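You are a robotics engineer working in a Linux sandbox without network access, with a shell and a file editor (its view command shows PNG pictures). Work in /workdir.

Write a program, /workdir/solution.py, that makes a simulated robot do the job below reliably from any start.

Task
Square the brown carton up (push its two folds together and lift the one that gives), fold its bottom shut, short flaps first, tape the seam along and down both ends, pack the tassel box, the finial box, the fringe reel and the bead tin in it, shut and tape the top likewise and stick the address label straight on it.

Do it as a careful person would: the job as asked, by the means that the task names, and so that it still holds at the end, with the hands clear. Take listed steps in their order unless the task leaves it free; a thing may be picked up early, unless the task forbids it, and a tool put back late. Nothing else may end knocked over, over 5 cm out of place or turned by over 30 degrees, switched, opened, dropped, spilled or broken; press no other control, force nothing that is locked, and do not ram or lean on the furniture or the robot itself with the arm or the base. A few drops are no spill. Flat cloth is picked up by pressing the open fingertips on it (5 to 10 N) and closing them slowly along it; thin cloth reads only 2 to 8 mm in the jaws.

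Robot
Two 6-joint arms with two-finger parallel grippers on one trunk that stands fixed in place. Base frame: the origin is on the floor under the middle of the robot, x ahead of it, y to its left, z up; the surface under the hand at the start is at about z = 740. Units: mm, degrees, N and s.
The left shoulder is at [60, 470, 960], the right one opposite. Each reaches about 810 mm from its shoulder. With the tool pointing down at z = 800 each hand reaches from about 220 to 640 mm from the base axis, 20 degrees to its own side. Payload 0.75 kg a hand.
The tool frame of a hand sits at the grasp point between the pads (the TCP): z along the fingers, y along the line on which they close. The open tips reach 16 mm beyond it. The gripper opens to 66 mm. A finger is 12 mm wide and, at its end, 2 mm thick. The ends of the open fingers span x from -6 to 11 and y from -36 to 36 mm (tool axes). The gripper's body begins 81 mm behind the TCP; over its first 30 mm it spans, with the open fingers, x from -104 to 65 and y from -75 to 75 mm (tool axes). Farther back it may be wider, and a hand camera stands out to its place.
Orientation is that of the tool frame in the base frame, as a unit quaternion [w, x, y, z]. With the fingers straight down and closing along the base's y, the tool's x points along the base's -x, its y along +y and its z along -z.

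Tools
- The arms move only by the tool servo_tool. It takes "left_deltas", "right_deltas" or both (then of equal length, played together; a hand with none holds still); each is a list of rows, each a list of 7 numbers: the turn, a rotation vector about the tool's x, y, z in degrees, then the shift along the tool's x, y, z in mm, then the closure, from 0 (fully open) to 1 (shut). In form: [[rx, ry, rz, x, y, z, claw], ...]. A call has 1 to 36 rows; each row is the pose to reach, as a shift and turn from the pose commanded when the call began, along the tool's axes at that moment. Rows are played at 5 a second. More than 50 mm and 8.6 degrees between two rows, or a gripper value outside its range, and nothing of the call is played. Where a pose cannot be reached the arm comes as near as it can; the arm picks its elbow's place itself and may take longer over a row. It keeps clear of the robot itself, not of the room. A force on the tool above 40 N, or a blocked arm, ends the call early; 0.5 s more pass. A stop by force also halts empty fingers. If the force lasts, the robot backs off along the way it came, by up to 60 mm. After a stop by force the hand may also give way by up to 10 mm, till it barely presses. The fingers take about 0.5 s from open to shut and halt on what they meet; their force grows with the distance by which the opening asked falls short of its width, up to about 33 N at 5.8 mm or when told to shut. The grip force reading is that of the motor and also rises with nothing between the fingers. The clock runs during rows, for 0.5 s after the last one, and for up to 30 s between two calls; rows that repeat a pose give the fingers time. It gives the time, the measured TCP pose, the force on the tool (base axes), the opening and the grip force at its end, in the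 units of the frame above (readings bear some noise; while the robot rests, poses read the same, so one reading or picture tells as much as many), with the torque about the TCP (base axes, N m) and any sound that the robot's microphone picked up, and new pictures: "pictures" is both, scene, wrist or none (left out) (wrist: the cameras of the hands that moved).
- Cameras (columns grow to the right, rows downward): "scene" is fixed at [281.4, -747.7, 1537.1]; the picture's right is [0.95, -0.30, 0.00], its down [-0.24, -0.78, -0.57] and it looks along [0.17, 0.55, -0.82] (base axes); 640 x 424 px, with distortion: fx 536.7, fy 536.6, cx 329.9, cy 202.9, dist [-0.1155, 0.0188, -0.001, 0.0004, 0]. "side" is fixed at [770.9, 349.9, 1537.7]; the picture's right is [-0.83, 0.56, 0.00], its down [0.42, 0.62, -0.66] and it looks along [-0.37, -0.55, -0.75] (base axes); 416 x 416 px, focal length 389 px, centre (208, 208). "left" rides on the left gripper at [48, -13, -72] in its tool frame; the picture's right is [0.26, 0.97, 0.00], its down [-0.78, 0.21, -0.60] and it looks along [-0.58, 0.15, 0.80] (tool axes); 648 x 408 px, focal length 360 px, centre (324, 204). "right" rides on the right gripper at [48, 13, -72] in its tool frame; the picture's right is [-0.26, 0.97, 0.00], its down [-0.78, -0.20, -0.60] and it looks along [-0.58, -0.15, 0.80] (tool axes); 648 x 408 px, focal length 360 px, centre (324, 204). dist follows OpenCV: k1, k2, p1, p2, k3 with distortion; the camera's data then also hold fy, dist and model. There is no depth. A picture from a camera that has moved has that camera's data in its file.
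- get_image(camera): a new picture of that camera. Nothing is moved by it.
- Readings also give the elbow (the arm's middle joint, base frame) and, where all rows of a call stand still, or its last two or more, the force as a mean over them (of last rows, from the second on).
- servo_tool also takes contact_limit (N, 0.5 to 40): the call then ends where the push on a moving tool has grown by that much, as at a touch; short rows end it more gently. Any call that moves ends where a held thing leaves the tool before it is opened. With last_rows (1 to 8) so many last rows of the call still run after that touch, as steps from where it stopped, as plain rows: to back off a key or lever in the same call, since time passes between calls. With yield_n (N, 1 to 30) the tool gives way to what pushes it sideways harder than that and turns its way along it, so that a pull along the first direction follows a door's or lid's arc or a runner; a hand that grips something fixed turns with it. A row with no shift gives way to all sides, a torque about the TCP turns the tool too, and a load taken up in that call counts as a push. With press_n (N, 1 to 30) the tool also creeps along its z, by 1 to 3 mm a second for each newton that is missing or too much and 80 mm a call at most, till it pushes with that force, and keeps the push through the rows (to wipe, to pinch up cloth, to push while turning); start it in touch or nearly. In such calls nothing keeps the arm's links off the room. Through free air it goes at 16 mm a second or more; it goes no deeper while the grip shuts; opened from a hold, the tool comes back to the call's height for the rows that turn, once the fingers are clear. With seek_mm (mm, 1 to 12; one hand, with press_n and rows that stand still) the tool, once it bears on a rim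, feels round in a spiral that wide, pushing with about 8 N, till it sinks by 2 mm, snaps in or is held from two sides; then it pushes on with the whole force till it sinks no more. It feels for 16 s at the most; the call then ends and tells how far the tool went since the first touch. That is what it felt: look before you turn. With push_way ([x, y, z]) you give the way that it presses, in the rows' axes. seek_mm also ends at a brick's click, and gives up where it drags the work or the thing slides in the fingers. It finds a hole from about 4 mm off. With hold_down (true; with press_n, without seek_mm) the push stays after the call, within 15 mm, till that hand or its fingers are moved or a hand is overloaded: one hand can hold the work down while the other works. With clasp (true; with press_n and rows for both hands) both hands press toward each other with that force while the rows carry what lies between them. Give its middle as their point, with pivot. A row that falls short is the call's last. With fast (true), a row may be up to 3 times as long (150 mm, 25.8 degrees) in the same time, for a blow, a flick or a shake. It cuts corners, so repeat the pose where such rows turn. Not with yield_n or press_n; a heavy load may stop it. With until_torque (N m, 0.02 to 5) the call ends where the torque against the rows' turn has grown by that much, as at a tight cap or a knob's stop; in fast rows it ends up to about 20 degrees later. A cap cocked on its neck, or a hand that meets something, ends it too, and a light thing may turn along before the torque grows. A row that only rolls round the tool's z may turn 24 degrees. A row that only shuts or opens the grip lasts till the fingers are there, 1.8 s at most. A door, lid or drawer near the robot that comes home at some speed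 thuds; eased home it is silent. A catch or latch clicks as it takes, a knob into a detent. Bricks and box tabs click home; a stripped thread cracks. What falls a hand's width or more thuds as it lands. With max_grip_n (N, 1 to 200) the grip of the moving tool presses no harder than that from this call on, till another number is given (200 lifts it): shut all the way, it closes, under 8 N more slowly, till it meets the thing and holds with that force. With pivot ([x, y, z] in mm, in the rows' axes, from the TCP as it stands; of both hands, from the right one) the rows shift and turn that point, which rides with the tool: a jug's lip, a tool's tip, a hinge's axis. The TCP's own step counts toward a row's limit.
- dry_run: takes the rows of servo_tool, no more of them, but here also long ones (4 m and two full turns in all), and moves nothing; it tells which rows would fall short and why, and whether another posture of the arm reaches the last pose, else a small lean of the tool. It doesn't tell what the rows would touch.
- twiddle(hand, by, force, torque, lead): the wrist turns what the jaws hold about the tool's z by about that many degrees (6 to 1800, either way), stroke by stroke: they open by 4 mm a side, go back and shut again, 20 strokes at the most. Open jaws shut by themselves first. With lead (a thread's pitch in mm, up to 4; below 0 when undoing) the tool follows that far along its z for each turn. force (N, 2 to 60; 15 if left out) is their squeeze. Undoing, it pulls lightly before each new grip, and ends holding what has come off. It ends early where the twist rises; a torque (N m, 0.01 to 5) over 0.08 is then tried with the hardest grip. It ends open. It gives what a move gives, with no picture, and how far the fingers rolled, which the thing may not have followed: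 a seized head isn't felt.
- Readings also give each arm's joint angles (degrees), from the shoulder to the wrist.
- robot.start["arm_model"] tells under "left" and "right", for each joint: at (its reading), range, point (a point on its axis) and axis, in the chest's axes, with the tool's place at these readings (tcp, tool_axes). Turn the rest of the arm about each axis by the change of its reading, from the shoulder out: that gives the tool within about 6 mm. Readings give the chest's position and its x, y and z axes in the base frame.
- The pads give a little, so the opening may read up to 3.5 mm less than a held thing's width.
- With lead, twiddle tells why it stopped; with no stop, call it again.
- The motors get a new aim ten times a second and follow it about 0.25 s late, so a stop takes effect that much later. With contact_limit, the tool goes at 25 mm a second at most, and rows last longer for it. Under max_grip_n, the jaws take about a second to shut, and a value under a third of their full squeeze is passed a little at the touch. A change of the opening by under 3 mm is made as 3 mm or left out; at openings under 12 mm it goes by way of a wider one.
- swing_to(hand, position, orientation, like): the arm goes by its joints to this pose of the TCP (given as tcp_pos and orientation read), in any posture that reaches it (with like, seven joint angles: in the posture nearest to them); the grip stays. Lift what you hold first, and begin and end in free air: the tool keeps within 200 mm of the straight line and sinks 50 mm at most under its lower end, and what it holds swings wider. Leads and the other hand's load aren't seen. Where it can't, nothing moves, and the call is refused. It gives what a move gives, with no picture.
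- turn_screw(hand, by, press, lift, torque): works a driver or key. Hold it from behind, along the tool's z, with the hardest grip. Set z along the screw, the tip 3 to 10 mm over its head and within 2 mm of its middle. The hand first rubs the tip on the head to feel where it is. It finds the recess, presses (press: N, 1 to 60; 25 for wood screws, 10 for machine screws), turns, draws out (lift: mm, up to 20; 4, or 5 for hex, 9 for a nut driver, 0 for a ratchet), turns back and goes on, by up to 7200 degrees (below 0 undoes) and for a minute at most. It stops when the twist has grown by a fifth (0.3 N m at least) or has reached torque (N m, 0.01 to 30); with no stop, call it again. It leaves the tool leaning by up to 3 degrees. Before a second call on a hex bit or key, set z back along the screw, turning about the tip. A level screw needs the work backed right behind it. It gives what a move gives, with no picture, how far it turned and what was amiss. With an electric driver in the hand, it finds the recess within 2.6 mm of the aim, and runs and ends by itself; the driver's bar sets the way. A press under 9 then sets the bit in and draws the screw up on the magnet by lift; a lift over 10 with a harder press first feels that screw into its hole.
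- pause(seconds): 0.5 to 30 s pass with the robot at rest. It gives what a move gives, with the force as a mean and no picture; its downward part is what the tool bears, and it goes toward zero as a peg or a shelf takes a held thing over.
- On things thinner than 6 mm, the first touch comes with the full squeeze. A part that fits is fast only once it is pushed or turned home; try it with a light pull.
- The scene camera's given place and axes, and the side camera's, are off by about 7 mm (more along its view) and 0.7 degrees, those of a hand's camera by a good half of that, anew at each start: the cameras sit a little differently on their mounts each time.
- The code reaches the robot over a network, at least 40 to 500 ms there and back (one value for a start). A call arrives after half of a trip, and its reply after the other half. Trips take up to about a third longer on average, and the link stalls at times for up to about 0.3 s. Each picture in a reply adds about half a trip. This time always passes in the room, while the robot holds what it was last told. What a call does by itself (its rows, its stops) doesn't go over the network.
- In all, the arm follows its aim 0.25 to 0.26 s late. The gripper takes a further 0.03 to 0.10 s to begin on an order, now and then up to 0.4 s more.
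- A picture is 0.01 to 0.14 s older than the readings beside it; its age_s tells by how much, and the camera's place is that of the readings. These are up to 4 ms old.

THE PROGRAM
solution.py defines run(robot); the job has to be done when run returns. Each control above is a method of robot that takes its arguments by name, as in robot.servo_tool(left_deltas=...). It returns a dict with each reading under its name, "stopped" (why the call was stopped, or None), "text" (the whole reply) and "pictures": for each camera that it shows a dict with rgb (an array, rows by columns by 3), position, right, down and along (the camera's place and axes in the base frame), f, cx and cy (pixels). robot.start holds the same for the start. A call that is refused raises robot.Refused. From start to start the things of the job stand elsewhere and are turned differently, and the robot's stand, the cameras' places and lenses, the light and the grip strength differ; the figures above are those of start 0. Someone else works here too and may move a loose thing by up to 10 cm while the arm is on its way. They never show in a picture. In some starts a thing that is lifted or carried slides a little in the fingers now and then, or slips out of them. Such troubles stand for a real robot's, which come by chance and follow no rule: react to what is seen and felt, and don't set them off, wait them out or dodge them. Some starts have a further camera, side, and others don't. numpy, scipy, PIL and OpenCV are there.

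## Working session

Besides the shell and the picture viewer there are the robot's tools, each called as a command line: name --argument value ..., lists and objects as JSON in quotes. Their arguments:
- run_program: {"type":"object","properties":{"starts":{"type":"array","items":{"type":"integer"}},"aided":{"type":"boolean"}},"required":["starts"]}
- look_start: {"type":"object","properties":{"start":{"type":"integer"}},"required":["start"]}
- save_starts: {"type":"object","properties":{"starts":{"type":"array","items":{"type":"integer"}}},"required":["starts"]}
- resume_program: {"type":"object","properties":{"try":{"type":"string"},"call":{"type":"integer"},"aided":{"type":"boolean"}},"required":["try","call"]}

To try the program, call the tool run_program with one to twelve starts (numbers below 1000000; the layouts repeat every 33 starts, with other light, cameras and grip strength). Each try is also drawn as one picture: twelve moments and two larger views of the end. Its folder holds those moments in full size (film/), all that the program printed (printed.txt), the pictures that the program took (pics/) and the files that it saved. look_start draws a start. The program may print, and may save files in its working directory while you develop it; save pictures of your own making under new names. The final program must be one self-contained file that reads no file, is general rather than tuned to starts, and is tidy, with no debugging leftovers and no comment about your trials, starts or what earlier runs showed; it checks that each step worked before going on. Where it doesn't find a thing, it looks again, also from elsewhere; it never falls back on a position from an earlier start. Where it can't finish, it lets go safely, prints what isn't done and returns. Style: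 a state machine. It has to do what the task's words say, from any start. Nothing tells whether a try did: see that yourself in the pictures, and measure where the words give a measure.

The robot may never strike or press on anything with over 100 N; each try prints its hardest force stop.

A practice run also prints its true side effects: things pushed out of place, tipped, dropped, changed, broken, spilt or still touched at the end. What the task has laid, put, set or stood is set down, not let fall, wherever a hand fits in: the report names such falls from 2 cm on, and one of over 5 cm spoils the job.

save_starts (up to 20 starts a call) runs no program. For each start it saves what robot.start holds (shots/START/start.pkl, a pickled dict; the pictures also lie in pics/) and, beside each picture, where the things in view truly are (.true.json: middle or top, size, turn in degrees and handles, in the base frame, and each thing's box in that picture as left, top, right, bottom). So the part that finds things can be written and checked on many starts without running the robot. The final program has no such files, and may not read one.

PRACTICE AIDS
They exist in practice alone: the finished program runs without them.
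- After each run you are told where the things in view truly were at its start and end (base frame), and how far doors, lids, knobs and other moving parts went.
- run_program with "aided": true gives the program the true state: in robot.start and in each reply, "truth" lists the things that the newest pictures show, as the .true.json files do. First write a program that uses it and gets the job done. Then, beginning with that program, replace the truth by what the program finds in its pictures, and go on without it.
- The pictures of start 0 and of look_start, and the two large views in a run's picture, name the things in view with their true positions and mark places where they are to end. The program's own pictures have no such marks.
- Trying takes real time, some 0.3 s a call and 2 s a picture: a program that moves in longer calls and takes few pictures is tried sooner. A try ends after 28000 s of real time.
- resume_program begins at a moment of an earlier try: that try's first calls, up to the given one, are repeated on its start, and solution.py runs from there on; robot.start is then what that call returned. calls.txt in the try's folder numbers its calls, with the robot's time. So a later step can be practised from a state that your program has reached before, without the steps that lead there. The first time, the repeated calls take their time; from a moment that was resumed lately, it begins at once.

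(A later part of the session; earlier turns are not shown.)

```bash
cd /workdir && cat src/10_geometry.py src/35_things.py src/38_survey.py src/39_scene.py
```

```text
"""Sets a flat carton up, tapes its bottom, packs four goods in it, tapes its top and labels it.

The hands' cameras find the things and the errors of the arms' readings. The joints are soft, so a hand pushes by
being sent as far beyond its goal as the joints will give. `Job`, at the end, is the state machine.
Units are mm, degrees and N, in the base frame unless another one is named.
"""

import re
from collections import Counter
from contextlib import contextmanager, suppress
from functools import cached_property
from itertools import product

import cv2
import numpy as np
from numpy.lib.stride_tricks import sliding_window_view
from scipy.ndimage import map_coordinates
from scipy.optimize import least_squares
from scipy.spatial.transform import Rotation

# ---------------------------------------------------------------- geometry

TABLE = 740.0
HANDS = ("left", "right")
UP = np.array([0.0, 0.0, 1.0])


def vec(*values):
    return np.array(values, float)


def unit(v):
    return np.asarray(v, float) / np.linalg.norm(v)


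def wrap(angle, period=360.0):
    return (angle + period / 2) % period - period / 2


def cos_sin(angle):
    return np.cos(np.radians(angle)), np.sin(np.radians(angle))


def heading(angle):
    return vec(*cos_sin(angle), 0)


def azimuth(v):
    return np.degrees(np.arctan2(v[1], v[0]))


def rot_x(angle):
    c, s = cos_sin(angle)
    return np.array([[1, 0, 0], [0, c, -s], [0, s, c]])


def rot_y(angle):
    c, s = cos_sin(angle)
    return np.array([[c, 0, s], [0, 1, 0], [-s, 0, c]])


def rot_z(angle):
    c, s = cos_sin(angle)
    return np.array([[c, -s, 0], [s, c, 0], [0, 0, 1]])


def turn(rotvec):
    return cv2.Rodrigues(np.radians(np.asarray(rotvec, float)))[0]


def rotvec_of(matrix):
    return np.degrees(Rotation.from_matrix(matrix).as_rotvec())


def to_quaternion(matrix):
    x, y, z, w = Rotation.from_matrix(matrix).as_quat()
    return [float(w), float(x), float(y), float(z)]


def axes_zy(z, y):
    """Axes with the given z, and y as near to the given one as it can be."""
    z = unit(z)
    y = unit(np.asarray(y, float) - z * np.dot(y, z))
    return np.column_stack([np.cross(y, z), y, z])


def aim(towards, lean, roll=0.0):
    """Tool axes: fingers down, leaning towards an azimuth, then rolled."""
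    return rot_z(towards) @ rot_y(180 - lean) @ rot_z(roll)


class Pose:
    """A place and axes; poses chain with @ and map points by being called."""

    def __init__(self, p, R=None):
        self.p = np.array(p, float)
        self.R = np.eye(3) if R is None else R

    def __matmul__(self, other):
        return Pose(self.p + self.R @ other.p, self.R @ other.R)

    def __call__(self, points):
        return np.asarray(points, float) @ self.R.T + self.p

    def inverse(self):
        return Pose(-self.R.T @ self.p, self.R.T)

    def shifted(self, by):
        return Pose(self.p + by, self.R)

    def blend(self, other, t, about=(0, 0, 0)):
        """Part of the way to another pose; the point `about` goes straight."""
        axes = self.R @ turn(t * rotvec_of(self.R.T @ other.R))
        return Pose((1 - t) * self(about) + t * other(about) - axes @ about, axes)

    def apart(self, other):
        return np.linalg.norm(other.p - self.p), np.linalg.norm(rotvec_of(self.R.T @ other.R))

    @property
    def yaw(self):
        return azimuth(self.R[:, 0])


def block(middle, size):
    return vec(*middle) + np.array(list(product((-0.5, 0.5), repeat=3))) * size


def drum(middle, size):
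    return vec(*middle) + np.array([(*cos_sin(a), z) for a in range(0, 360, 15) for z in (-1, 1)]) * size / 2


class Solid:
    """Blocks along a pose's axes, one round each of the parts (sets of points in that pose's frame)."""

    def __init__(self, pose, *parts):
        low, high = np.array([(part.min(0), part.max(0)) for part in parts]).swapaxes(0, 1)
        self.pose, self.middles, self.halves = pose, (high + low) / 2, (high - low) / 2

    def distance(self, points):
        """How far points lie outside; below 0 inside."""
        over = np.abs(((points - self.pose.p) @ self.pose.R)[:, None] - self.middles) - self.halves
        return (np.linalg.norm(np.maximum(over, 0), axis=2) + np.minimum(over.max(2), 0)).min(1)


class Trouble(Exception):
    """A step did not work."""


class NoSwing(Trouble):
    """The robot finds no way for a swing."""


class Slip(Trouble):
    """What a hand held has left its fingers."""


class GiveUp(Exception):
    """A step has not worked after several tries."""
# ---------------------------------------------------------------- the things of the job
# The carton's frame: origin amid the walls, x to the left wall, y to the back wall, z to the top.
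# Any other thing's frame: origin amid its foot, x along its length, z up.

LENGTH, WIDTH, CARD, FLAP, SLOT = 240.0, 170.0, 3.5, 85.0, 3.0  # inside measures; the card's thickness
LONG_HINGE, SHORT_HINGE = 51.0, 47.0  # from the walls' middle
STANDING = {"bottom": 876.0, "top": 792.5}  # the height of the walls' middle with that end up
FLAT = 2.0  # degrees between the walls of the flat carton
FLAT_LENGTH = LENGTH + WIDTH
GOODS = {"tassel box": (90, 48, 30), "finial box": (75, 45, 35), "fringe reel": (54, 54, 38), "bead tin": (54, 54, 34)}
LABEL = (114.5, 76.5, 75.0)  # the third is its height on the feeder; its x runs from the free end onto the feeder


def carton_parts(carton, wall=90.0, top=(0, 0, 0, 0), bottom=(0, 0, 0, 0)):
    """Walls and flaps, going round from the front over the left; a flap's angle is 0 in line with its wall."""
    parts = []
    for i, way in enumerate((0, 180 - wall, 180, -wall)):
        length, depth, hinge = (WIDTH, LENGTH, SHORT_HINGE) if i % 2 else (LENGTH, WIDTH, LONG_HINGE)
        inward = heading((180 - wall, 180, -wall, 0)[i])
        side = carton @ Pose(-depth / 2 * inward, rot_z(way)) @ Pose((0, -CARD / 2, 0))
        parts.append(side(block((0, 0, 0), (length, CARD, 2 * hinge))))
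        for sign, angle in ((1, top[i]), (-1, bottom[i])):
            flap = side @ Pose((0, 0, sign * hinge), rot_x(-sign * angle))
            parts.append(flap(block((0, 0, sign * FLAP / 2), (length - 2 * SLOT, CARD, FLAP))))
    return parts


def pose_of(stance):
    """A stance is x, y, z, yaw and the roll about the carton's length."""
    return Pose(stance[:3], rot_z(stance[3]) @ rot_x(stance[4]))


def stance_of(up, x, y, yaw, wall=90.0):
    """That of the carton with an end up, or its side: then x, y is the middle of the wall that it lies on."""
    if up in STANDING:
        return vec(x, y, STANDING[up], yaw, 180 * (up == "bottom"))
    c, s = cos_sin(wall)
    return vec(*on_table(x, y, yaw)((-c * WIDTH / 2, 0, CARD + s * WIDTH / 2)), yaw, 90)


def lying_look(wall, spread, bottom=0):
    def shape(x, y, yaw, wall):
        return carton_parts(pose_of(stance_of("side", x, y, yaw, wall)), wall, bottom=[bottom] * 4)

    c, s = cos_sin(wall)
    marks = [block((-c * WIDTH / 2, -bottom / 2, 5), (LENGTH + c * WIDTH, 268 - bottom, 10 + s * WIDTH))]
    return Look(shape, marks, "tan", range(45, 136, 3), [(wall, spread)], up="side")


def standing_look(end, short, far, near, wall=90):
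    """The carton with that end up, and its short flaps and each long one there at about these angles."""
    def shape(x, y, yaw, wall, *flaps):
        return carton_parts(Pose((x, y, STANDING[end]), rot_z(yaw)), wall, flaps, [90 * (end == "top")] * 4)

    marks = [block((0, 0, STANDING[end] - TABLE), (LENGTH, WIDTH, 1))]
    angles = [(wall, 6), (far, 6), (short, 4), (near, 6), (short, 4)]
    return Look(shape, marks, "tan", range(70, 161, 6), angles, up=end)


def sheet_look(height):
    """The label alone, level at a height."""
    sheet = LABEL_SHEET + (height - TABLE) * UP
    return Look(rigid(sheet), [sheet], "white", range(0, 180, 5), ground="not white")


def good_look(name, tint, tipped=False):
    """If it is tipped, a box lies on its long side and a round good with its axis along x."""
    length, width, height = GOODS[name]
    box = length > width
    size = ((length, height, width) if box else (height, width, length)) if tipped else GOODS[name]
    part = (block if box else drum)((0, 0, 0), GOODS[name]) @ (rot_x if box else rot_y)(90 * tipped) + size[2] / 2 * UP
    if tint == "white":
        part = drum((0, 0, height), (length - 3, width - 3, 0.1))
    return Look(rigid(part), [part], tint, range(0, 180, 180 if size[0] == size[1] else 10), size=size)


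GUN_HANDLE = np.vstack([block((-91.3, -17, 29), size) for size in ((122.5, 22, 26), (122.5, 16, 32))])
GUN_PARTS = (drum((35.5, 10.5, 29), (108, 108, 49)), GUN_HANDLE, drum((140.5, -49.5, 29), (23.5, 23.5, 52)),
             block((-10, -4, 2), (76, 62, 4)), block((102, -22, 27), (70, 56, 54)))
LABEL_SHEET = block((0, 0, 0), (*LABEL[:2], 0.1))
FEEDER_PARTS = (LABEL_SHEET + LABEL[2] * UP, block((26, 0, LABEL[2] / 2), (118, 120, LABEL[2] - 1)))
GOOD_LOOKS = {name: [good_look(name, top), good_look(name, side, tipped=True)]
              for name, top, side in (("tassel box", "purple", "purple"), ("fringe reel", "tan", "red"),
                                      ("finial box", "pale", "pale"), ("bead tin", "white", "blue"))}
GOOD_LOOKS["bead tin"].append(good_look("bead tin", "blue"))  # with its lid down
LOOKS = {"carton": lying_look(FLAT, 0.3),
         "label": Look(rigid(*FEEDER_PARTS), FEEDER_PARTS[:1], "white", range(-85, 91, 5), ground="not white", loose=1),
         "tape gun": Look(rigid(*GUN_PARTS), [drum((35.5, 10.5, 29), (72, 72, 50)), GUN_HANDLE],
                          "red", range(-90, 91, 5), loose=2),
         **{name: looks[0] for name, looks in GOOD_LOOKS.items()}}
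# ---------------------------------------------------------------- looking round

SURVEY = (  # for the left and the right camera: its place, the spot on the table that it looks at, its roll
    (((280, 230, 1300), (390, 0), 120), ((450, -510, 1300), (430, -400), -120)),
    (((280, 240, 1260), (370, 180), 90), ((330, -250, 1300), (510, -170), -120)),
    (((400, 20, 1010), (490, -110), 90), ((500, -380, 1180), (390, -110), -120)),
    (((490, 160, 1020), (410, -10), 120), ((390, -370, 1040), (490, -310), -150)),
    (((250, 320, 1000), (470, -100), -150), ((490, -200, 1010), (440, -120), 30)),
    (((350, 50, 1050), (450, 90), -120), ((270, -620, 1010), (400, -180), -120)),
    (((440, 340, 990), (450, -120), 150), ((250, -140, 990), (450, -230), 60)))
LOOKOUTS = {"left": ((330, 290), (540, 230), (340, 60), (540, 20), (400, -130)),
            "right": ((540, -640), (420, -520), (520, -330), (400, -130))}  # spots that are searched from above


def snap(robot, arm):
    other = robot.other(arm)
    return Shot(arm, robot.link.get_image(camera=arm.name)["pictures"][arm.name], other.balls(other.read))


def look_from(robot, **poses):
    robot.travel(**{name: [Way(pose, OPENING)] for name, pose in poses.items()})
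    return [snap(robot, robot.arms[name]) for name in poses]


def stand_by(robot, arm):
    """Takes a hand out of the other one's way, unless it is high up on its own side."""
    _, y, z = arm.aimed.p
    if -arm.side * y < 280 or z < 950:
        robot.travel(**{arm.name: [Way(tip_at((340, -380 * arm.side, 1000), aim(20 * arm.side, 15)), OPENING)]})


def look_round(robot):
    """Pictures from many postures, taken well over whatever stands on the table."""
    robot.things["unseen"] = Solid(Pose(TABLE * UP), block((500, 0, 40), (800, 1800, 90)))
    shots = []
    for pair in SURVEY:
        shots += look_from(robot, **{name: view(robot.arms[name], eye, (*target, TABLE), roll)
                                     for name, (eye, target, roll) in zip(HANDS, pair)})
    del robot.things["unseen"]
    return shots


def best_view(robot, arm, eye, target):
    """Of the hand's poses with the camera at the eye, the one that suits the arm."""
    def worth(pose):
        q = arm.best_track([pose])[0]
        return min(arm.room(q), q[4] - 10, robot.clearance(arm, q) / 2, 20) - np.abs(q - arm.goal).max() / 30

    return max((view(arm, eye, target, roll) for roll in range(-180, 180, 30)), key=worth)


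def overview(robot, arm, spot, height=480):
    """The hand's pose for a look down on a spot (x, y) of the table."""
    target = vec(*spot[:2], TABLE)
    back = (arm.shoulder - target) * (1, 1, 0)
    return best_view(robot, arm, target + unit(back) * max(np.linalg.norm(back) - 430, 60) + height * UP, target)


def carton_view(robot, arm, middle, ahead=-40, aside=360, up=340):
    """The hand's pose for a look at the carton from its own side."""
    return best_view(robot, arm, middle + (ahead, -aside * arm.side, up), middle)


def fit_errors(shots, arms, rolls):
    """Fits the arms' errors from these ones of their forearms' rolls on; gives how well it went, and the carton."""
    for arm, roll in zip(arms, rolls):
        arm.errors[:] = 0
        arm.errors[3] = roll
    spotted = {name: spot(shots[:4], LOOKS[name], count=1)[0]
               for name in ("carton", "label", "tassel box", "fringe reel")}
    things = [thing for name, (score, thing) in spotted.items() if name == "carton" or score > 0.45]
    fit(shots[:4], things, (48, 32), arms)
    for count in range(4, len(shots) + 1, 2):
        fit(shots[:count], things, (24, 12), arms)
    return agreement(fit(shots, things[:1], (6,), arms, things))[1], things[0]


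def calibrate(shots, arms):
    """Finds the errors of the arms' readings: those with which all pictures agree on where the things lie."""
    shares = {}
    for rolls in product((0, 7, -7), repeat=2):
        shares[rolls], carton = fit_errors(shots, arms, rolls)
        if shares[rolls] > 0.85:
            break
    else:
        share, carton = fit_errors(shots, arms, max(shares, key=shares.get))
        if share < 0.6:
            raise Trouble("the pictures do not agree on a flat carton")
    seen = {"carton": carton}
    for name in [name for name in LOOKS if name not in seen]:
        thing = locate([shot for shot in shots if shot.camera().R[2, 2] < -0.75], [LOOKS[name]], list(seen.values()))
        if thing:
            seen[name] = thing
    fit(shots, list(seen.values()), (6, 4, 4), arms)
    return seen
class Scene:
    """The things as they were last seen; the robot keeps clear of them."""

    def __init__(self, robot):
        self.robot, self.things = robot, {}

    def __getitem__(self, name):
        return self.things[name]

    def note(self, name, thing):
        self.things[name] = thing
        self.robot.things[name] = Solid(thing.place, *map(thing.place.inverse(), thing.parts()))

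    def forget(self, name):
        self.things.pop(name, None)
        self.robot.things.pop(name, None)

    def others(self, name):
        return [thing for other, thing in self.things.items() if other != name]

    def see(self, name, shots, looks=None):
        """Seeks a thing in these pictures, first where and as it should be; tells whether it is there."""
        known = self.things.get(name)
        expected, usual = (known.values[:3], known.look) if known else (None, LOOKS[name])
        thing = locate(shots, looks or [usual], self.others(name), expected)
        if not thing and name in GOODS:
            thing = locate(shots, [look for look in GOOD_LOOKS[name] if look is not usual], self.others(name), expected)
        if thing:
            self.note(name, thing)
        return thing is not None

    def search(self, name, looks=None):
        """Looks down on where a thing was last seen, then on one spot after another; gives the pictures."""
        hands = HANDS[::-1] if name == "tape gun" else HANDS
        spots = [(hand, spot) for hand in hands for spot in LOOKOUTS[hand]]
        if name in self.things:
            spots.insert(0, (hands[0], self[name].values[:2]))
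        for hand, spot in spots:
            arm = self.robot.arms[hand]
            if not arm.busy:
                shots = look_from(self.robot, **{hand: overview(self.robot, arm, spot)})
                if self.see(name, shots, looks):
                    return shots
        raise Trouble(f"the {name} is nowhere to be seen")

    def confirm(self, names):
        """Looks whether these things still lie where they were seen, and seeks those that do not."""
        robot, shots = self.robot, []
        for name in names:
            if name in self.things and not any(shot.shows(self[name].place.p) for shot in shots):
                stand_by(robot, robot.right)
                shots += look_from(robot, left=overview(robot, robot.left, self[name].place.p))
            if not (shots and self.see(name, shots)):
                self.search(name)

    def approach(self, name, go_near):
        """Gives a thing's place once a last look shows it where `go_near`, which gives the hand it used, has gone.

        If that look cannot make it out, two looks from afar will do.
        """
        if name not in self.things:
            self.search(name)
        looks = 0
        for _ in range(6):
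            before = self[name]
            sure = self.see(name, [snap(self.robot, go_near(before.place))]) or looks > 1
            if not sure:
                self.search(name)
            *shift, turned = self[name].values[:3] - before.values[:3]
            still = np.hypot(*shift) < 10 and abs(wrap(turned, 180)) < 10 and self[name].look is before.look
            if sure and still:
                return self[name].place
            looks = (looks + 1) * still
        raise Trouble(f"the {name} does not keep still")
```

```bash
cd /workdir && cat src/40_carton.py src/80_places.py
```

```text
# ---------------------------------------------------------------- handling the carton
# The seam's frame: origin amid the upper opening at the long flaps' hinges, x along the seam, z up.

CLASP = 12.0  # N
CREASE = 9.0  # N at the fingertips that fold a long flap
HOLDING, ASTRIDE = 23.0, 42.0  # N and mm between the fingers that hold both long flaps down
SPRUNG = 50.0  # degrees at which a long flap comes to rest once it has been folded
BOTTOM_SEAM = Pose(-LONG_HINGE * UP, rot_x(180))  # in the carton's frame
TURNING_HEIGHT = 955.0  # of its middle, so that the flaps swing clear of the label's feeder
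CRADLE = 22.0  # degrees from the carton's length at which a hand meets a corner


def seam_of(stance):
    return Pose(stance[:3] + LONG_HINGE * UP, rot_z(stance[3]))


def raised(way, by):
    return Way(way.pose.shifted(by * UP), gap=way.gap)


def pin_way(place, across, height=9.0, push=0.0):
    """The left hand on the flat carton, which it helps to turn."""
    return Way(tip_at(on_table(*place)((LENGTH / 2 - 28, across, height)), aim(-70, 38, -90)), 0, -push * UP)


def best_pin(robot, places, leave_out=()):
    """How well the left hand gets at the flat carton in all these places, and where across it."""
    def ease(across):
        track = left.best_track([pin_way(place, across).pose for place in places])
        free = min(robot.clearance(left, q, leave_out=("carton", "table", *leave_out)) for q in track)
        return min(*map(left.room, track), free, 12) - across / 50

    left = robot.left
    return max((ease(across), across) for across in (0, 35, 70))


def drag_carton(robot, start, stops):
    """Presses on the flat carton and draws it over the table by way of the stops; gives the last one.

    Turning it takes both hands: while the left one cannot get at it, it is only drawn to the first stop.
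    """
    def leg(place, height, push=0.0):
        spot = (-200 if turning else (LENGTH - FLAT_LENGTH) / 2, 0, height)
        ways = {"right": Way(on_table(*place) @ tip_at(spot, aim(30 - start[2], 0)), OPENING, -push * UP),
                "left": pin_way(place, across, height, push)}
        return {name: ways[name] for name in HANDS if turning or name == "right"}

    ease, across = best_pin(robot, (start, *stops))
    turning = abs(stops[-1][2] - start[2]) > 3
    if turning and ease < 3:
        turning, stops = False, stops[:1]
    end = stops[-1]
    outline = (leg(start, 60), leg(start, 10), leg(end, 10))
    robot.travel(**{name: [ways[name] for ways in outline] for name in outline[0]})
    robot.move(leg(start, 11), leg(start, 9, 9), *(leg(stop, 9, 9) for stop in stops), leg(end, 14), speed=60, spin=15)
    robot.move(leg(end, 70))
    return end


def stop_way(place, out=0.0, height=0.0, down=0.0, push=0.0):
    """The left hand as a stop at the lying carton's left fold."""
    pose = tip_at(place((LENGTH / 2 + 2 + out, 0, 3 + height)), aim(-85, 38, -90))
    return Way(pose, 0, -down * UP - push * place.R[:, 0])


def fold_point(angle, inset, up):
    """A point by the lying carton's right fold, with the wall at an angle."""
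    c, s = cos_sin(angle)
    return vec(inset - LENGTH / 2 - WIDTH * c, 0, WIDTH * s + up - 2)


def start_folds(robot, place, wall, force):
    """Pushes the folds together and lifts the right one, till the creases have given.

    Only a push that goes through the creases opens them, so the left fingertip
    stands on the table and the right fingers are rocked as they push.
    """
    def fold(angle, inset=0.0, lean=0.0, push=0.0, up=0.0):
        return Way(place @ tip_at(fold_point(angle, inset - 4, up), aim(0, lean, 90)), 0, push * place.R[:, 0])

    right = robot.right
    rising = [fold(angle, np.interp(angle, (20, 80), (0, 12)), -5, np.interp(angle, (20, 30, 50), (force, 13, 5)), -4)
              for angle in range(22, 83, 5)]
    robot.travel(left=[stop_way(place, 20, 60), stop_way(place)],
                 right=[fold(wall, -20, 5, up=60), fold(wall), *rising])
    robot.move({"left": stop_way(place, 11, 16), "right": fold(wall, -20, 5, up=16), "speed": 90},
               {"left": stop_way(place, 6), "right": fold(wall, -18, 5)}, {"left": stop_way(place)},
               {"left": stop_way(place, down=12), "rows": 3}, {"right": fold(wall, 4, 6)},
               {"left": stop_way(place, 0, 0, 12, 0.85 * force), "right": fold(wall, 0, 6, force), "rows": 5}, speed=40)
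    robot.go(right, fold(wall + 7, 0, 6, force), fold(wall + 11, 0, -11, force),
             fold(wall + 14, 0, 2, force), speed=30, spin=12)
    robot.move({"right": rising[0]}, {"left": stop_way(place, 0, 0, 12, 4), "right": rising[1]},
               *({"right": way} for way in rising[2:6]), speed=60)
    given = (right.aimed.p - right.pose.p) @ place.R[:, 0] < 15
    back = rising[6:] + rising[:4:-1] if given else rising[4::-1] + [fold(wall)]
    robot.go(right, *(Way(way.pose) for way in back), speed=100)
    robot.move({"left": stop_way(place, 8, 15), "right": Way(right.aimed.shifted(-(10 + 50 * given) * place.R[:, 0]))},
               {"left": stop_way(place, 30, 80), "right": Way(fold(wall, -20, up=150).pose)}, speed=100)


def square_carton(robot, place, wall):
    """Takes the right fold between the fingertips and lifts it well past upright, as the creases spring back."""
    def fold(angle, inset, up, lean=25.0, push=0.0):
        axes = aim(0, lean, 90)
        point = fold_point(angle, inset, up) + 30 * np.sign(axes[2, 1]) * axes[:, 1]
        return Way(place @ tip_at(point, axes), 60, -push * UP)

    left, right = robot.left, robot.right
    lifting = [fold(angle, 12, -4) for angle in np.linspace(wall + 4, 92, 14)]
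    over = [fold(92, 8, -10, 10, 10), *(fold(angle, 8, 3, 3, 10) for angle in (100, 108, 116, 124, 131))]
    robot.travel(left=[stop_way(place, 20, 60), stop_way(place)], right=[fold(wall, -20, 60), *lifting, *over])
    robot.move({"left": stop_way(place, 11, 16), "right": fold(wall, -20, 16), "speed": 90},
               {"left": stop_way(place, 8), "right": fold(wall, -16, -5)},
               {"left": stop_way(place, 2), "right": fold(wall, 0, -5)},
               {"left": stop_way(place, 2, 0, 6), "right": fold(wall, 10, -5)}, speed=40)
    robot.go(right, *lifting[:2], speed=40)
    robot.go(right, *lifting[2:], over[0], speed=90)
    robot.go(left, stop_way(place, 8, 8), stop_way(place, 60, 30), stop_way(place, 100, 150))
    robot.go(right, *over[1:], speed=70)
    robot.go(right, *(over[-1].pose.shifted(place.R @ step) for step in ((-5, 0, 0), (-70, 0, 50), (-110, 0, 100))),
             speed=80)


def carry_carton(robot, start, end, height, way, styles, force, wide=25.0):
    """Takes the carton between both hands from one stance to the other; each hand holds in the style that suits it."""
    def worth(arm, style):
        track = arm.best_track([way(arm, carton, 0, *style) for carton in (first, *between[::2], last)])
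        free = min(robot.clearance(arm, q, leave_out=("carton",)) for q in track)
        measures = vec(arm.track_room(track), 0.7 * free, np.abs(track[:, 4]).min() - 5)
        return min(*measures, 15) + np.minimum(measures, 40).sum() / 100

    def both(carton, push=0.0, out=0.0, **pace):
        poses = {name: way(arm, carton, out, *chosen[name]) for name, arm in robot.arms.items()}
        across = unit(poses["right"]((0, 0, TIP)) - poses["left"]((0, 0, TIP)))
        return {"left": Way(poses["left"], OPENING, push * across),
                "right": Way(poses["right"], OPENING, -push * across), **pace}

    first, last = pose_of(start), pose_of(end)
    count = int(np.max(np.abs(end - start) / (14, 14, np.inf, 5.5, 5.5))) + 2
    between = [pose_of(vec(x, y, height, yaw, roll)) for x, y, _, yaw, roll in np.linspace(start, end, count)]
    chosen = {name: max(styles, key=lambda style: worth(arm, style)) for name, arm in robot.arms.items()}
    carrying = [both(carton, force) for carton in between]
    robot.travel(**{name: [leg[name] for leg in (both(first, out=wide), *carrying, both(last))] for name in HANDS})
    robot.move(both(first, speed=40), both(first, force, rows=3), both(between[0], force, speed=80), *carrying[1:],
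               both(last.shifted(min(height - end[2], 15) * UP), force, speed=100), both(last, force, speed=30),
               both(last, rows=3), both(last, out=25, speed=50))


def turn_carton(robot, start, end, twists, spot, wide=25.0):
    """Clasps the carton at a spot (y, z) of its end walls, lifts it and turns it about its length.

    Only fingers that are nearly square to the wall bear on their rubber; the twists are about the carton's x.
    """
    def way(arm, carton, out, roll, twist):
        point = (-arm.side * (LENGTH / 2 + CARD + 1 + out), *spot)
        downward = (carton.R @ rot_x(twist))[2, 2]
        return carton @ tip_at(point, rot_x(twist) @ aim(90 - 90 * arm.side, 90 - 12 * downward, roll))

    carry_carton(robot, start, end, TURNING_HEIGHT, way, list(product((0, 180), twists)), CLASP, wide)


def slide_carton(robot, start, end):
    """Cradles two opposite corners of the standing carton between open fingers and slides it over the table."""
    def way(arm, carton, out, pitch, roll):
        hand = Pose(carton.p + 28 * UP, rot_z(carton.yaw + 90 + 90 * arm.side))
        c, s = cos_sin(CRADLE)
        corner = vec(LENGTH / 2 + CARD, -WIDTH / 2 - CARD, 0)
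        point = corner + OPENING / 2 * vec(-s, c, 0) + (out + 6 * cos_sin(pitch)[1]) * heading(-CRADLE)
        return hand @ tip_at(point, aim(180 - CRADLE, 90 - pitch, roll))

    carry_carton(robot, start, end, start[2], way, list(product((15, 24, 32, 38), (0, 180))), 3)


def flap_way(seam, inward, angle, radius, axes, off, gap, push=0.0, along=0.0):
    """Fingertips on the outside of the flap that folds towards the azimuth `inward` of the seam's frame."""
    n = heading(inward)
    hinge = -n * LENGTH / 2 + (SHORT_HINGE - LONG_HINGE) * UP if inward % 180 == 0 else -n * WIDTH / 2
    c, s = cos_sin(angle)
    outward = s * UP - c * n
    point = hinge + radius * (s * n + c * UP) + (CARD + off) * outward + vec(along, 0, 0)
    return Way(seam @ tip_at(point, axes), gap=gap, push=-push * seam.R @ outward)


def fold_short_flaps(robot, seam, limp, across):
    """Bends both short flaps right down inside, so that they spring back to about level; tells whether they gave.

    A limp carton would shear away between slippery fingers, so these then start square to the flaps, on their rubber.
    The hands only just pass between the long flaps; they keep `across` from the middle.
    """
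    def both(angle, off=None, push=1.0):
        lean = np.interp(angle, (0, 57, 90, 170), (92 if limp else 35, 35, 30, 1))
        off = np.interp(angle, (0, 60, 170), (0 if limp else 3, 3, 4)) if off is None else off
        push *= np.interp(angle, (0, 25), (0, 6))
        return {"left": flap_way(seam @ Pose((0, across, 0)), 180, angle, 50, aim(180, lean), off, 60, push),
                "right": flap_way(seam @ Pose((0, across, 0)), 0, angle, 50, aim(0, lean, 180), off, 60, push)}

    above = {name: raised(way, 75) for name, way in both(0, 35).items()}
    down = [both(angle) for angle in (*range(0, 166, 15), 170)]
    robot.travel(**{name: [above[name], *(leg[name] for leg in down)] for name in HANDS})
    robot.move(both(0, 20))
    robot.move(*down, {"rows": 3}, speed=50, spin=20)
    bent = all(arm.lag[2] < 12 for arm in robot.arms.values())
    robot.move(*(both(angle, push=0) for angle in range(150, 59, -15)),
               {name: raised(way, 80) for name, way in both(60).items()}, speed=90)
    return bent


def long_way(seam, name, angle, radius=62, push=0.0, off=4.0):
    """The left hand works on the far long flap, the right hand on the near one, where it makes room at last."""
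    if name == "left":
        return flap_way(seam, 90, angle, radius, aim(152, 50), off, 0, push, 45)
    return flap_way(seam, -90, angle, radius, aim(-50, 55), off, 0, push, np.interp(angle, (50, 90), (45, -5)))


def hold_way(seam, height, gap, push=0.0, across=0.0):
    """The left fingertips astride the seam, on both long flaps."""
    return Way(seam @ tip_at((50, across, height + 7), aim(180, 40)), gap=gap, push=-push * UP)


def fold_long_flaps(robot, seam, rests):
    """Each hand folds a long flap from its angle of rest, while the other one backs the carton up at the wall across.

    The angles of rest are brought up to date. Then the left hand alone holds both flaps down.
    """
    def both(name, angle, off=4.0):
        other = HANDS[name == "left"]
        push = CREASE * np.clip((angle - rests[name]) / 20, 0, 1)
        return {name: long_way(seam, name, angle, 62, push, off),
                other: long_way(seam, other, 0, -8, push * cos_sin(angle)[0], off)}

    def fold(name):
        robot.move(*(both(name, angle) for angle in (0, 10, 20, 35, 50, 65, 78, 90)), speed=40)
        if robot.arms[name].lag[2] > 12:
            raise Trouble("a long flap does not fold")
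        rests[name] = SPRUNG

    left = robot.left
    above = {name: long_way(seam, name, 0, 125, off=25) for name in HANDS}
    work = [both(name, angle) for name in HANDS for angle in (0, 45, 90)]
    robot.travel(left=[above["left"], *(leg["left"] for leg in work), hold_way(seam, 0, ASTRIDE)],
                 right=[above["right"], *(leg["right"] for leg in work)])
    robot.move(both("left", 0, 15), speed=120)
    fold("left")
    robot.move({"left": long_way(seam, "left", 70, push=4)}, {"left": long_way(seam, "left", 45)},
               {"left": long_way(seam, "left", 15, 50, off=12), "right": long_way(seam, "right", 0, 0, off=15)},
               both("right", 0, 15), speed=90)
    fold("right")
    robot.go(left, long_way(seam, "left", 0, 0, off=15), long_way(seam, "left", 0, 85, off=15),
             hold_way(seam, 75, OPENING, 0, -12), speed=110)
    robot.go(left, hold_way(seam, 45, OPENING, 0, -10), hold_way(seam, 20, 54, 5, 2),
             hold_way(seam, 0, ASTRIDE, 10, 9), speed=50)
    right = long_way(seam, "right", 90)
    robot.move({"left": hold_way(seam, 0, ASTRIDE, HOLDING, 9), "right": right, "rows": 4},
               {"right": Way(right.pose.shifted(seam.R @ vec(-60, 50, 100)))})
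    if left.lag[2] > 12:
        raise Trouble("the long flaps do not stay down")


def hold_down(robot, seam):
    """Sets the left fingertips on the carton that is already shut."""
    robot.travel(left=[hold_way(seam, 70, ASTRIDE), hold_way(seam, 0, ASTRIDE)])
    robot.move({"left": hold_way(seam, 0, ASTRIDE)}, {"left": hold_way(seam, 0, ASTRIDE, HOLDING), "rows": 4}, speed=60)


def is_shut(shot, seam):
    """Shut flaps are evenly bright, while those that have sprung up leave a dark gap."""
    face = np.stack(np.meshgrid(np.arange(-105.0, -20, 3), np.arange(-70.0, 70), CARD), -1)[:, :, 0]
    across = np.median(shot.colours(shot.project(seam(face))).mean(2), axis=1)
    across = np.median(sliding_window_view(across, 11), axis=1)
    return across.min() > 0.55 * np.median(across)
# ---------------------------------------------------------------- where the work is done
# A place is x, y and yaw. A zone is a patch of the table in the frame of a place.

STANDING_PLACE = vec(368, -82, 105)  # near enough for the left hand to bend a short flap in
PACKING_PLACE = vec(360, -72, 122)  # near enough for it to reach the floor
FOLD_DRIFT = vec(9, -10, 5)  # by which folding the long flaps shifts the carton


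def zone(x, y, length, width):
    return block((x, y, 0), (length, width, 0))


FOOT = zone(0, 0, LENGTH + 2 * CARD, WIDTH + 2 * CARD)
FLAT_FOOT = zone((LENGTH - FLAT_LENGTH) / 2, 0, FLAT_LENGTH, 2 * (LONG_HINGE + FLAP))
OPENING_ZONES = (FLAT_FOOT, zone(145, 0, 50, 272), zone(200, 10, 165, 80), zone(-315, 0, 50, 40))
STOP_CAMERA_ZONE = zone(195, -55, 50, 100)
TURNING_ZONES = (zone(0, 0, 247, 250), zone(0, 0, 600, 110))
CLOSING_ZONES = (FOOT, zone(195, -118, 110, 90), zone(-195, 118, 110, 90))
PACKING_ZONE = zone(0, 0, 247 + 110, 177 + 110)


def area(*outlines):
    """The cells of the map that lie within convex outlines."""
    return covered(MAP.shape[:2], [(points[:, :2] - MAP[0, 0, :2]) / CELL for points in outlines])


def zones_at(place, *zones):
    return [on_table(*place)(patch) for patch in zones]


def swept(patch, places):
    """The outlines that a zone sweeps on its way from place to place."""
    return [np.vstack([on_table(*place)(patch) for place in np.linspace(a, b, 4)]) for a, b in zip(places, places[1:])]


def room_round(taken):
    """How far each cell lies from those that are taken; below 0 within them."""
    outside, inside = (cv2.distanceTransform(np.uint8(mask), cv2.DIST_L2, 5) for mask in (~taken, taken))
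    return CELL * (outside - inside)


def table_in(shots, things):
    """The cells of the map that belong to the table's top."""
    _, share = tint_maps(shots, TABLE, ("table",), things)
    patches = cv2.morphologyEx(np.uint8(share > 0.6), cv2.MORPH_OPEN, np.ones((7, 7), np.uint8))
    _, labels = cv2.connectedComponents(patches)
    sizes = np.bincount(labels.ravel())
    return area(MAP[(labels > 0) & (sizes[labels] > sizes[1:].max() / 5)])


class Plan:
    """Places for the carton that keep it and the hands off the things that stay."""

    def __init__(self, scene):
        self.scene = scene
        edges = [scene.robot.things[name].distance(MAP.reshape(-1, 3) + (TABLE + 70) * UP) < 0
                 for name in ("platform", "leaflet")]
        standing = area(*scene["label"].parts(), *scene["tape gun"].parts())
        self.room = room_round(standing | np.any(edges, axis=0).reshape(standing.shape))
        self.closing = self.choose((382, -152, 130), (372, 382, 392), range(-172, -131, 5), CLOSING_ZONES)
        self.turning = self.choose((388, -150, 100), (368, 378, 388, 400), range(-240, -89, 10), TURNING_ZONES)
        self.opening = scene["carton"].values[:3].copy()
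        self.drag = []

    def clearance(self, outlines):
        return self.room[area(*outlines)].min()

    def choose(self, wish, xs, ys, zones):
        def worth(place):
            return min(self.clearance(zones_at(place, *zones)), 20) - np.linalg.norm(place - wish) / 12

        return max((vec(x, y, wish[2]) for x, y in product(xs, ys)), key=worth)

    def choose_opening(self):
        """Where the flat carton is squared up, and the places on its way there."""
        def worth(place):
            reach = robot.left.room(robot.left.joints_for(stop_way(on_table(*place)).pose))
            free = self.clearance(zones_at(place, *OPENING_ZONES, STOP_CAMERA_ZONE))
            return min(free, 3 * (reach - 14), 440 - place[0], place[1] + 260, -40 - place[1], 20)

        def merit(corner):
            pinned = best_pin(robot, (corner, best), GOODS)[0] if abs(best[2] - now[2]) > 3 else 0
            length = np.linalg.norm(np.diff((now, corner, best), axis=0)[:, :2], axis=1).sum()
            free = [min(self.clearance(swept(FLAT_FOOT, leg)), 10) for leg in ((now, corner), (corner, best))]
            return sum(free) + 3 * min(pinned, 9) - length / 50 - np.linalg.norm(corner - now) / 500

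        robot, now = self.scene.robot, self.scene["carton"].values[:3].copy()
        places = product(range(370, 421, 10), range(-250, -49, 10), (now[2], 88, 96, 104))
        best = max((vec(*place) for place in places),
                   key=lambda place: worth(place) - np.linalg.norm((place - now) * (1, 1, 8)) / 100)
        self.opening, self.drag = now, []
        if worth(now) < worth(best) - 12:
            shares = product(np.linspace(0, 1, 5), np.linspace(0, 1.25, 6), (0,))
            self.opening, self.drag = best, [max((now + share * (best - now) for share in shares), key=merit), best]

    def claimed(self):
        """The cells that the carton and the hands on it will need."""
        stops = (self.opening, STANDING_PLACE, self.closing, self.turning, PACKING_PLACE, self.closing)
        return area(*swept(FLAT_FOOT, (self.scene["carton"].values[:3], *self.drag)),
                    *zones_at(self.opening, *OPENING_ZONES), *zones_at(self.turning, *TURNING_ZONES[1:]),
                    *swept(FOOT, stops), *zones_at(PACKING_PLACE, PACKING_ZONE))

    def in_the_way(self):
        """The goods that lie where the work will be, from left to right."""
        claimed = self.claimed()
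        names = [name for name in GOODS if name in self.scene.things and claimed[area(*self.scene[name].parts())].any()]
        return sorted(names, key=lambda name: -self.scene[name].values[1])

    def way_out(self, name, start, table):
        """The place to which a good is slid that cannot be taken where it lies; sideways it might tip."""
        def worth(end):
            free = [room[area(start.blend(end, share)(foot))].min() for share in (0, 0.3, 1)]
            ease = hold_for(self.scene, name, end).best_ease(end)
            sideways = abs((end.p - start.p) @ start.R[:, 1])
            return 2 * min(ease, 8) + min(free[1] - free[0], 5) + min(free[2], 10) - sideways / 5

        things = area(*(part for thing in self.scene.others(name) for part in thing.parts()))
        room, foot = room_round(things | ~table), zone(0, 0, *self.scene[name].look.size[:2])
        return max((start.shifted(55 * heading(way)) for way in range(0, 360, 20)), key=worth)

    def parking(self, hold, start, table):
        """A free place for a good that is held, within the left hand's easy reach and with room for the fingers."""
        robot, arm, (length, width, _) = self.scene.robot, hold.arm, hold.look.size
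        things = area(*(part for thing in self.scene.others(hold.name) for part in thing.parts()))
        rooms = [room_round(things) - 12, room_round(~table) - 5, self.room - 25]
        if arm is robot.left:
            rooms.append(room_round(self.claimed()) + 5)
        near, far, off = (np.linalg.norm(MAP[..., :2] - point[:2], axis=2)
                          for point in (robot.left.shoulder, arm.shoulder, start))
        outward = np.degrees(np.arctan2(MAP[..., 1] - arm.shoulder[1], MAP[..., 0] - arm.shoulder[0]))
        options = []
        for yaw in range(-90, 90, 15):
            foot = covered((49, 49), [on_table(0, 0, yaw)(zone(0, 0, *size))[:, :2] / CELL + 24
                                      for size in ((0.9 * length, width), (20, width + 25))])
            worth = np.min([cv2.erode(np.float32(np.min(rooms, axis=0)), np.uint8(foot)),
                            near - 230, 570 - near, 590 - far, MAP[..., 0] - 285], axis=0)
            worth = np.minimum(worth, 15) - off / 60 - np.abs(wrap(yaw - outward, 180)) / 20
            for _ in range(3):
                _, most, _, (column, row) = cv2.minMaxLoc(worth)
                cv2.circle(worth, (column, row), int(40 / CELL), -1e3, -1)
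                options.append((most, on_table(*MAP[row, column, :2], yaw)))
        options = sorted(options, key=lambda option: -option[0])[:24]
        return max(options, key=lambda option: option[0] + 2 * min(hold.best_ease(option[1]), 3))[1]
```

```bash
cd /workdir && cat src/30_seeing.py
```

```text
# ---------------------------------------------------------------- seeing
# A thing is a set of convex parts. It is first spotted by its colour; then its outline is fitted to the pictures.

FINGERS_IN_VIEW = (((0, 78), (212, 78), (240, 115), (232, 155), (105, 408), (0, 408)),
                   ((408, 185), (425, 146), (458, 143), (648, 232), (648, 408), (428, 408)))  # open; left camera
FINGER_TINT = vec(0.97, 1, 1)
TINTS = {"table": ((110, 205), (0.06, 0.52), 0.08),  # hue, saturation, least value
         "tan": ((17, 47), (0.2, 0.6), 0.25), "yellow": ((45, 75), (0.15, 1), 0.2), "red": ((335, 14), (0.25, 1), 0.2),
         "purple": ((235, 320), (0.12, 1), 0.12), "blue": ((195, 235), (0.45, 1), 0.12)}
ERROR_SPREAD = vec(1.5, 0.6, 0.6, 3, 1.2, 1.5, 5, 5, 3, 3, 3, 3, 0.3, 0.3, 0.3)
CELL = 2.5  # of the map of the table
MAP = np.stack(np.meshgrid(np.arange(130, 830, CELL), np.arange(-880, 520, CELL), 0.0), -1)[:, :, 0]


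def covered(size, parts, margin=0):
    """The mask that convex sets of pixels cover."""
    mask = np.zeros(size, np.uint8)
    for pixels in parts:
        cv2.fillConvexPoly(mask, cv2.convexHull(np.round(np.clip(pixels, -9e3, 9e3) * 8).astype(np.int32)), 1, shift=3)
    return cv2.dilate(mask, np.ones((2 * margin + 1,) * 2, np.uint8)) > 0


def sample(image, pixels, order=0, outside=0):
    return map_coordinates(image, [pixels[..., 1], pixels[..., 0]], order=order, cval=outside)


class Shot:
    """A picture of a hand's camera."""

    def __init__(self, arm, picture, other_balls):
        self.arm, self.joints = arm, arm.read
        axes = np.column_stack([picture[name] for name in ("right", "down", "along")])
        self.mount = arm.forward(arm.read).inverse() @ Pose(picture["position"], axes)
        self.focal, self.centre = picture["f"], vec(picture["cx"], picture["cy"]) - 0.5
        self.raw = cv2.GaussianBlur(np.float32(picture["rgb"]) / 255, (0, 0), 0.7)
        self.size = self.raw.shape[:2]
        fingers = covered(self.size, [vec(*corners) for corners in FINGERS_IN_VIEW])[:, ::-arm.side]
        other_arm = self.cover([block(middle, [1.8 * radius] * 3) for middle, radius in zip(*other_balls)], 6)
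        self.free = ~fingers & ~other_arm
        arm.greys.append(np.median(self.raw[fingers], axis=0) + 1e-3)

    @cached_property
    def rgb(self):
        """The picture without the camera's colour cast, which shows in the grey fingers."""
        cast = np.median([grey / grey.mean() for grey in self.arm.greys], axis=0)
        return np.minimum(self.raw * np.float32(FINGER_TINT / cast), 1)

    @cached_property
    def hsv(self):
        return cv2.cvtColor(self.rgb, cv2.COLOR_RGB2HSV)

    def camera(self):
        errors = self.arm.errors
        return self.arm.true_pose(self.joints) @ Pose(self.mount.p + errors[9:12], turn(errors[12:]) @ self.mount.R)

    def depth(self, points):
        return self.camera().inverse()(points)[..., 2]

    def project(self, points, camera=None):
        local = (camera or self.camera()).inverse()(points)
        return self.focal * local[..., :2] / np.maximum(local[..., 2:], 20) + self.centre

    def cover(self, parts, margin=0):
        camera = self.camera()
        ahead = [part for part in parts if camera.inverse()(part)[:, 2].max() > 30]
        return covered(self.size, [self.project(part, camera) for part in ahead], margin)

    def shows(self, point):
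        return self.depth(point) > 30 and sample(self.free, self.project(block(point, (90, 90, 0)))).all()

    def colours(self, pixels):
        return np.stack([sample(self.rgb[..., channel], pixels, 1) for channel in range(3)], -1)

    def tinted(self, tint):
        hue, saturation, value = np.moveaxis(self.hsv, 2, 0)
        if tint == "white":
            table = np.median(np.append(value[self.tinted("table")], 0.6))
            return (value > 0.45 + 0.55 * table) & (saturation < 0.25)
        if tint == "not white":
            return ~self.tinted("white")
        if tint == "pale":  # glare bleaches yellow
            return self.tinted("white") | self.tinted("yellow")
        (low, high), (weakest, strongest), darkest = TINTS[tint]
        of_hue = (hue - low) % 360 <= (high - low) % 360
        return of_hue & (saturation >= weakest) & (saturation <= strongest) & (value >= darkest)

    def beside(self, things):
        """Where the picture is free of the robot and of these things."""
        return self.free & ~self.cover([part for thing in things for part in thing.parts()], 3)


class Look:
    """How a kind of thing shows.

    Its shape gives convex parts for x, y, yaw and `more` values, each a usual value and its spread; the last `loose`
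    parts are too rough to be fitted. It is spotted by marks of a tint on a ground, at one of its yaws.
    `up` tells which side of it is up.
    """

    def __init__(self, shape, marks, tint, yaws, more=(), ground="table", loose=0, up=None, size=None):
        self.shape, self.marks, self.tint, self.yaws, self.size = shape, marks, tint, yaws, size
        self.more, self.ground, self.loose, self.up = np.reshape(more, (-1, 2)), ground, loose, up


class Thing:
    """A thing of some look at some place."""

    def __init__(self, look, x, y, yaw):
        self.look = look
        self.guess = vec(x, y, yaw, *look.more[:, 0])
        self.spread = vec(100, 100, 30 if len(look.yaws) > 1 else 0.01, *look.more[:, 1])
        self.values = self.guess.copy()

    def parts(self):
        return self.look.shape(*self.values)

    @property
    def place(self):
        return on_table(*self.values[:3])


def on_table(x, y, yaw):
    return Pose((x, y, TABLE), rot_z(yaw))


def rigid(*parts):
    """The shape of a thing whose parts are given round the middle of its foot."""
    return lambda x, y, yaw: [on_table(x, y, yaw)(part) for part in parts]


def tint_maps(shots, height, tints, others):
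    """For the map's cells at a height: whether any picture shows them, and the share in which they have each tint."""
    counts, *votes = np.zeros((1 + len(tints), *MAP.shape[:2]), np.float32)
    for shot in shots:
        pixels = shot.project(MAP + height * UP)
        seen = sample(shot.beside(others), pixels) & (shot.depth(MAP + height * UP) > 30)
        counts += seen
        for tint, vote in zip(tints, votes):
            vote += seen & sample(shot.tinted(tint), pixels)
    return [np.minimum(counts, 1), *(vote / np.maximum(counts, 1) for vote in votes)]


def spot(shots, look, others=(), count=3):
    """The things of a look where its marks fit the pictures best, each with a score of up to 1."""
    def mean(image, mask):
        return cv2.filter2D(image, -1, mask / mask.sum(), borderType=cv2.BORDER_CONSTANT)

    height = TABLE + np.mean([mark[:, 2].max() for mark in look.marks])
    seen, own, ground = tint_maps(shots, height, (look.tint, look.ground), others)
    half = int(max(np.linalg.norm(mark[:, :2], axis=1).max() for mark in look.marks) / CELL) + 9
    scores = []
    for yaw in look.yaws:
        outline = [(mark @ rot_z(yaw).T)[:, :2] / CELL + half for mark in look.marks]
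        inside, near, far = (covered((2 * half + 1,) * 2, outline, margin) for margin in (0, 2, 7))
        scores.append(mean(own, inside) * mean(ground - own, far & ~near) / np.maximum(mean(seen, far & ~near), 0.5))
    best, found = np.max(scores, axis=0), []
    for _ in range(count):
        _, score, _, (column, row) = cv2.minMaxLoc(best)
        yaw = look.yaws[np.argmax([image[row, column] for image in scores])]
        found.append((score, Thing(look, *MAP[row, column, :2], yaw)))
        cv2.circle(best, (column, row), 14, 0, -1)
    return found


class Sighting:
    """Where a picture shows the outline of a thing, sought within a reach in pixels of where it should be."""

    def __init__(self, shot, thing, reach, others=()):
        self.shot, self.thing = shot, thing
        parts = thing.parts()
        corners = np.vstack(parts)
        pixels, depths = shot.project(corners), shot.depth(corners)
        self.slack = max(2, 1.5 * shot.focal / max(depths.mean(), 100))  # the pixels by which a good fit may miss
        ends, shares, first = [np.zeros((0, 2), int)], [np.zeros(0)], 0
        for part in parts[:len(parts) - thing.look.loose]:
            hull = first + cv2.convexHull(np.float32(pixels[first:first + len(part)]), returnPoints=False).ravel()
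            first += len(part)
            for a, b in zip(hull, np.roll(hull, -1)):
                length = np.linalg.norm(pixels[b] - pixels[a])
                if min(depths[[a, b]]) > 50 and length > 3:
                    count = max(int(length / 8), 1)
                    ends.append(np.tile((a, b), (count, 1)))
                    shares.append((np.arange(count) + 0.5) / count)
        self.ends, self.shares = np.vstack(ends), np.concatenate(shares)
        along = pixels[self.ends[:, 1]] - pixels[self.ends[:, 0]]
        self.normals = along[:, ::-1] * (1, -1) / np.linalg.norm(along, axis=1, keepdims=True)
        self.found = shot.project(self.points(corners))
        free, own = shot.beside(others), shot.cover(parts[:1] if thing.look.tint == "white" else parts)
        self.keep(np.all([sample(free & ~own, self.found + step * self.normals) for step in (2.5, 5)], axis=0))
        self.search(reach, free)

    def keep(self, which):
        self.ends, self.shares, self.normals, self.found = (
            field[which] for field in (self.ends, self.shares, self.normals, self.found))

    def search(self, reach, free):
        """Moves each point to the nearest step from the thing to its ground, and there to the colour between them.

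        A point at an edge before some other background neither counts for the thing nor against it.
        """
        shot = self.shot
        ground = shot.tinted("not white" if self.thing.look.tint == "white" else self.thing.look.ground)
        steps = np.arange(-reach - 3, reach + 4)
        lines = self.found[:, None] + (steps[:, None] + 0.5) * self.normals[:, None]
        outside, inside = (sliding_window_view(sample(mask & free, lines), 7, axis=1) for mask in (ground, ~ground))
        edges = inside[..., :3].all(2) & outside[..., 3:].all(2)
        nearest = np.argmin(np.abs(steps[3:-3]) + 1e3 * ~edges, axis=1)
        within, beyond = (shot.colours(self.found + step * self.normals) for step in (-3, 3))
        plain = np.linalg.norm(within - beyond, axis=1) < 0.12 * np.linalg.norm(within, axis=1)
        self.sought = np.sum(edges.any(1) | plain | outside[:, reach].any(1))
        self.found = self.found + steps[3:-3][nearest, None] * self.normals
        self.keep(edges.any(1))
        fine = np.arange(-3, 3.1, 0.5)
        for _ in range(2):
            lines = self.found[:, None] + fine[:, None] * self.normals[:, None]
            colours = shot.colours(lines)
            step = colours[:, 0] - colours[:, -1]
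            share = ((colours - colours[:, -1:]) * step[:, None]).sum(2) / ((step ** 2).sum(1, keepdims=True) + 1e-6)
            self.found = self.found + (np.clip(share, 0, 1).sum(1, keepdims=True) - len(fine) / 2) / 2 * self.normals

    def points(self, corners):
        shares = self.shares[:, None]
        return (1 - shares) * corners[self.ends[:, 0]] + shares * corners[self.ends[:, 1]]

    def misses(self, camera=None, corners=None):
        """By how many pixels the thing's outline lies outside what the picture shows."""
        points = self.points(np.vstack(self.thing.parts()) if corners is None else corners)
        return ((self.shot.project(points, camera) - self.found) * self.normals).sum(1)


def nudged(values, compute):
    """What is computed with each of the values made a hundredth greater in turn."""
    results = []
    for i in range(len(values)):
        values[i] += 0.01
        results.append(compute())
        values[i] -= 0.01
    return results


def adjust(sightings, scale, arms=()):
    """Moves the things, and the errors of these arms, till the outlines fit; misses beyond the scale count little."""
    sightings = [sighting for sighting in sightings if len(sighting.found)]
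    unknowns = {arm: (arm.errors, np.zeros(len(ERROR_SPREAD)), ERROR_SPREAD) for arm in arms}
    unknowns.update({s.thing: (s.thing.values, s.thing.guess, s.thing.spread) for s in sightings})
    if not sightings:
        return
    bounds = np.cumsum([0, *(len(values) for values, _, _ in unknowns.values())])
    columns = {owner: np.arange(low, high) for owner, low, high in zip(unknowns, bounds, bounds[1:])}
    for _ in range(3):
        values, guess, spread = (np.concatenate(field) for field in zip(*unknowns.values()))
        matrix, slope = np.diag(spread ** -2.0), (values - guess) / spread ** 2
        shapes = {thing: [np.vstack(parts) for parts in (thing.parts(), *nudged(thing.values, thing.parts))]
                  for thing in {s.thing for s in sightings}}
        cameras = {shot: [shot.camera(), *(nudged(shot.arm.errors, shot.camera) if shot.arm in arms else ())]
                   for shot in {s.shot for s in sightings}}
        for s in sightings:
            (camera, *other_cameras), (corners, *other_corners) = cameras[s.shot], shapes[s.thing]
            misses = s.misses(camera, corners)
            changes = 100 * (np.array([*(s.misses(camera, other) for other in other_corners),
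                                       *(s.misses(other, corners) for other in other_cameras)]) - misses)
            which = np.r_[columns[s.thing], columns.get(s.shot.arm, np.zeros(0, int))]
            weighted = changes / (1 + (misses / scale) ** 2) / max(scale, 1.5) ** 2
            matrix[np.ix_(which, which)] += weighted @ changes.T
            slope[which] += weighted @ misses
        step = np.linalg.solve(matrix, slope)
        for owner, (values, _, _) in unknowns.items():
            values -= step[columns[owner]]


def fit(shots, things, reaches=(24, 12, 6, 4), arms=(), others=()):
    """Fits things to pictures, coarse to fine; gives the last sightings."""
    for reach in reaches:
        sightings = [Sighting(shot, thing, reach, [other for other in (*things, *others) if other is not thing])
                     for shot in shots for thing in things]
        adjust(sightings, reach / 4, arms)
    return sightings


def agreement(sightings):
    """The number of outline points that lie where the pictures show an edge, and their share."""
    near = sum(int((np.abs(sighting.misses()) < sighting.slack).sum()) for sighting in sightings)
    return near, near / max(sum(sighting.sought for sighting in sightings), 1)


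def locate(shots, looks, others=(), expected=None):
    """The thing of one of these looks that the pictures show, or None; it is first sought where it is expected.

    The standing carton may fit a little worse, since the flaps that it stands on give way.
    """
    def worth(thing):
        near, share = agreement(fit(shots, [thing], (30, 15, 8, 4), others=others))
        return share * min(near / 20, 1) * (abs(thing.values[2] - thing.guess[2]) < 40)

    hoped = [] if expected is None else [Thing(look, *expected) for look in looks]
    rated = [(worth(thing), thing) for thing in hoped]
    if not any(fitting > 0.6 for fitting, _ in rated):
        spotted = [(worth(thing), score, thing) for look in looks for score, thing in spot(shots, look, others)
                   if score > 0.12]
        bent = [(fitting, thing) for fitting, thing in rated if fitting > 0.52 and thing.look.up in STANDING]
        rated = [(fitting * score, thing) for fitting, score, thing in spotted if fitting > 0.55] or bent
    return max(rated, key=lambda pair: pair[0], default=(0, None))[1]


def view(arm, eye, target, roll=0.0):
    """The hand's pose that has its camera at the eye, with the target between and above the fingertips."""
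    along, right = unit((-0.58, -0.15 * arm.side, 0.8)), unit((-0.26 * arm.side, 0.97, 0))
    mount = Pose((48, 13 * arm.side, -72), axes_zy(along, np.cross(along, right)))
    sight = vec(*target) - vec(*eye)
    outward = heading(azimuth(vec(*target) - arm.shoulder) + roll)
    return Pose(eye, axes_zy(sight, outward + UP)) @ Pose((0, 0, 0), rot_x(-10)) @ mount.inverse()
```

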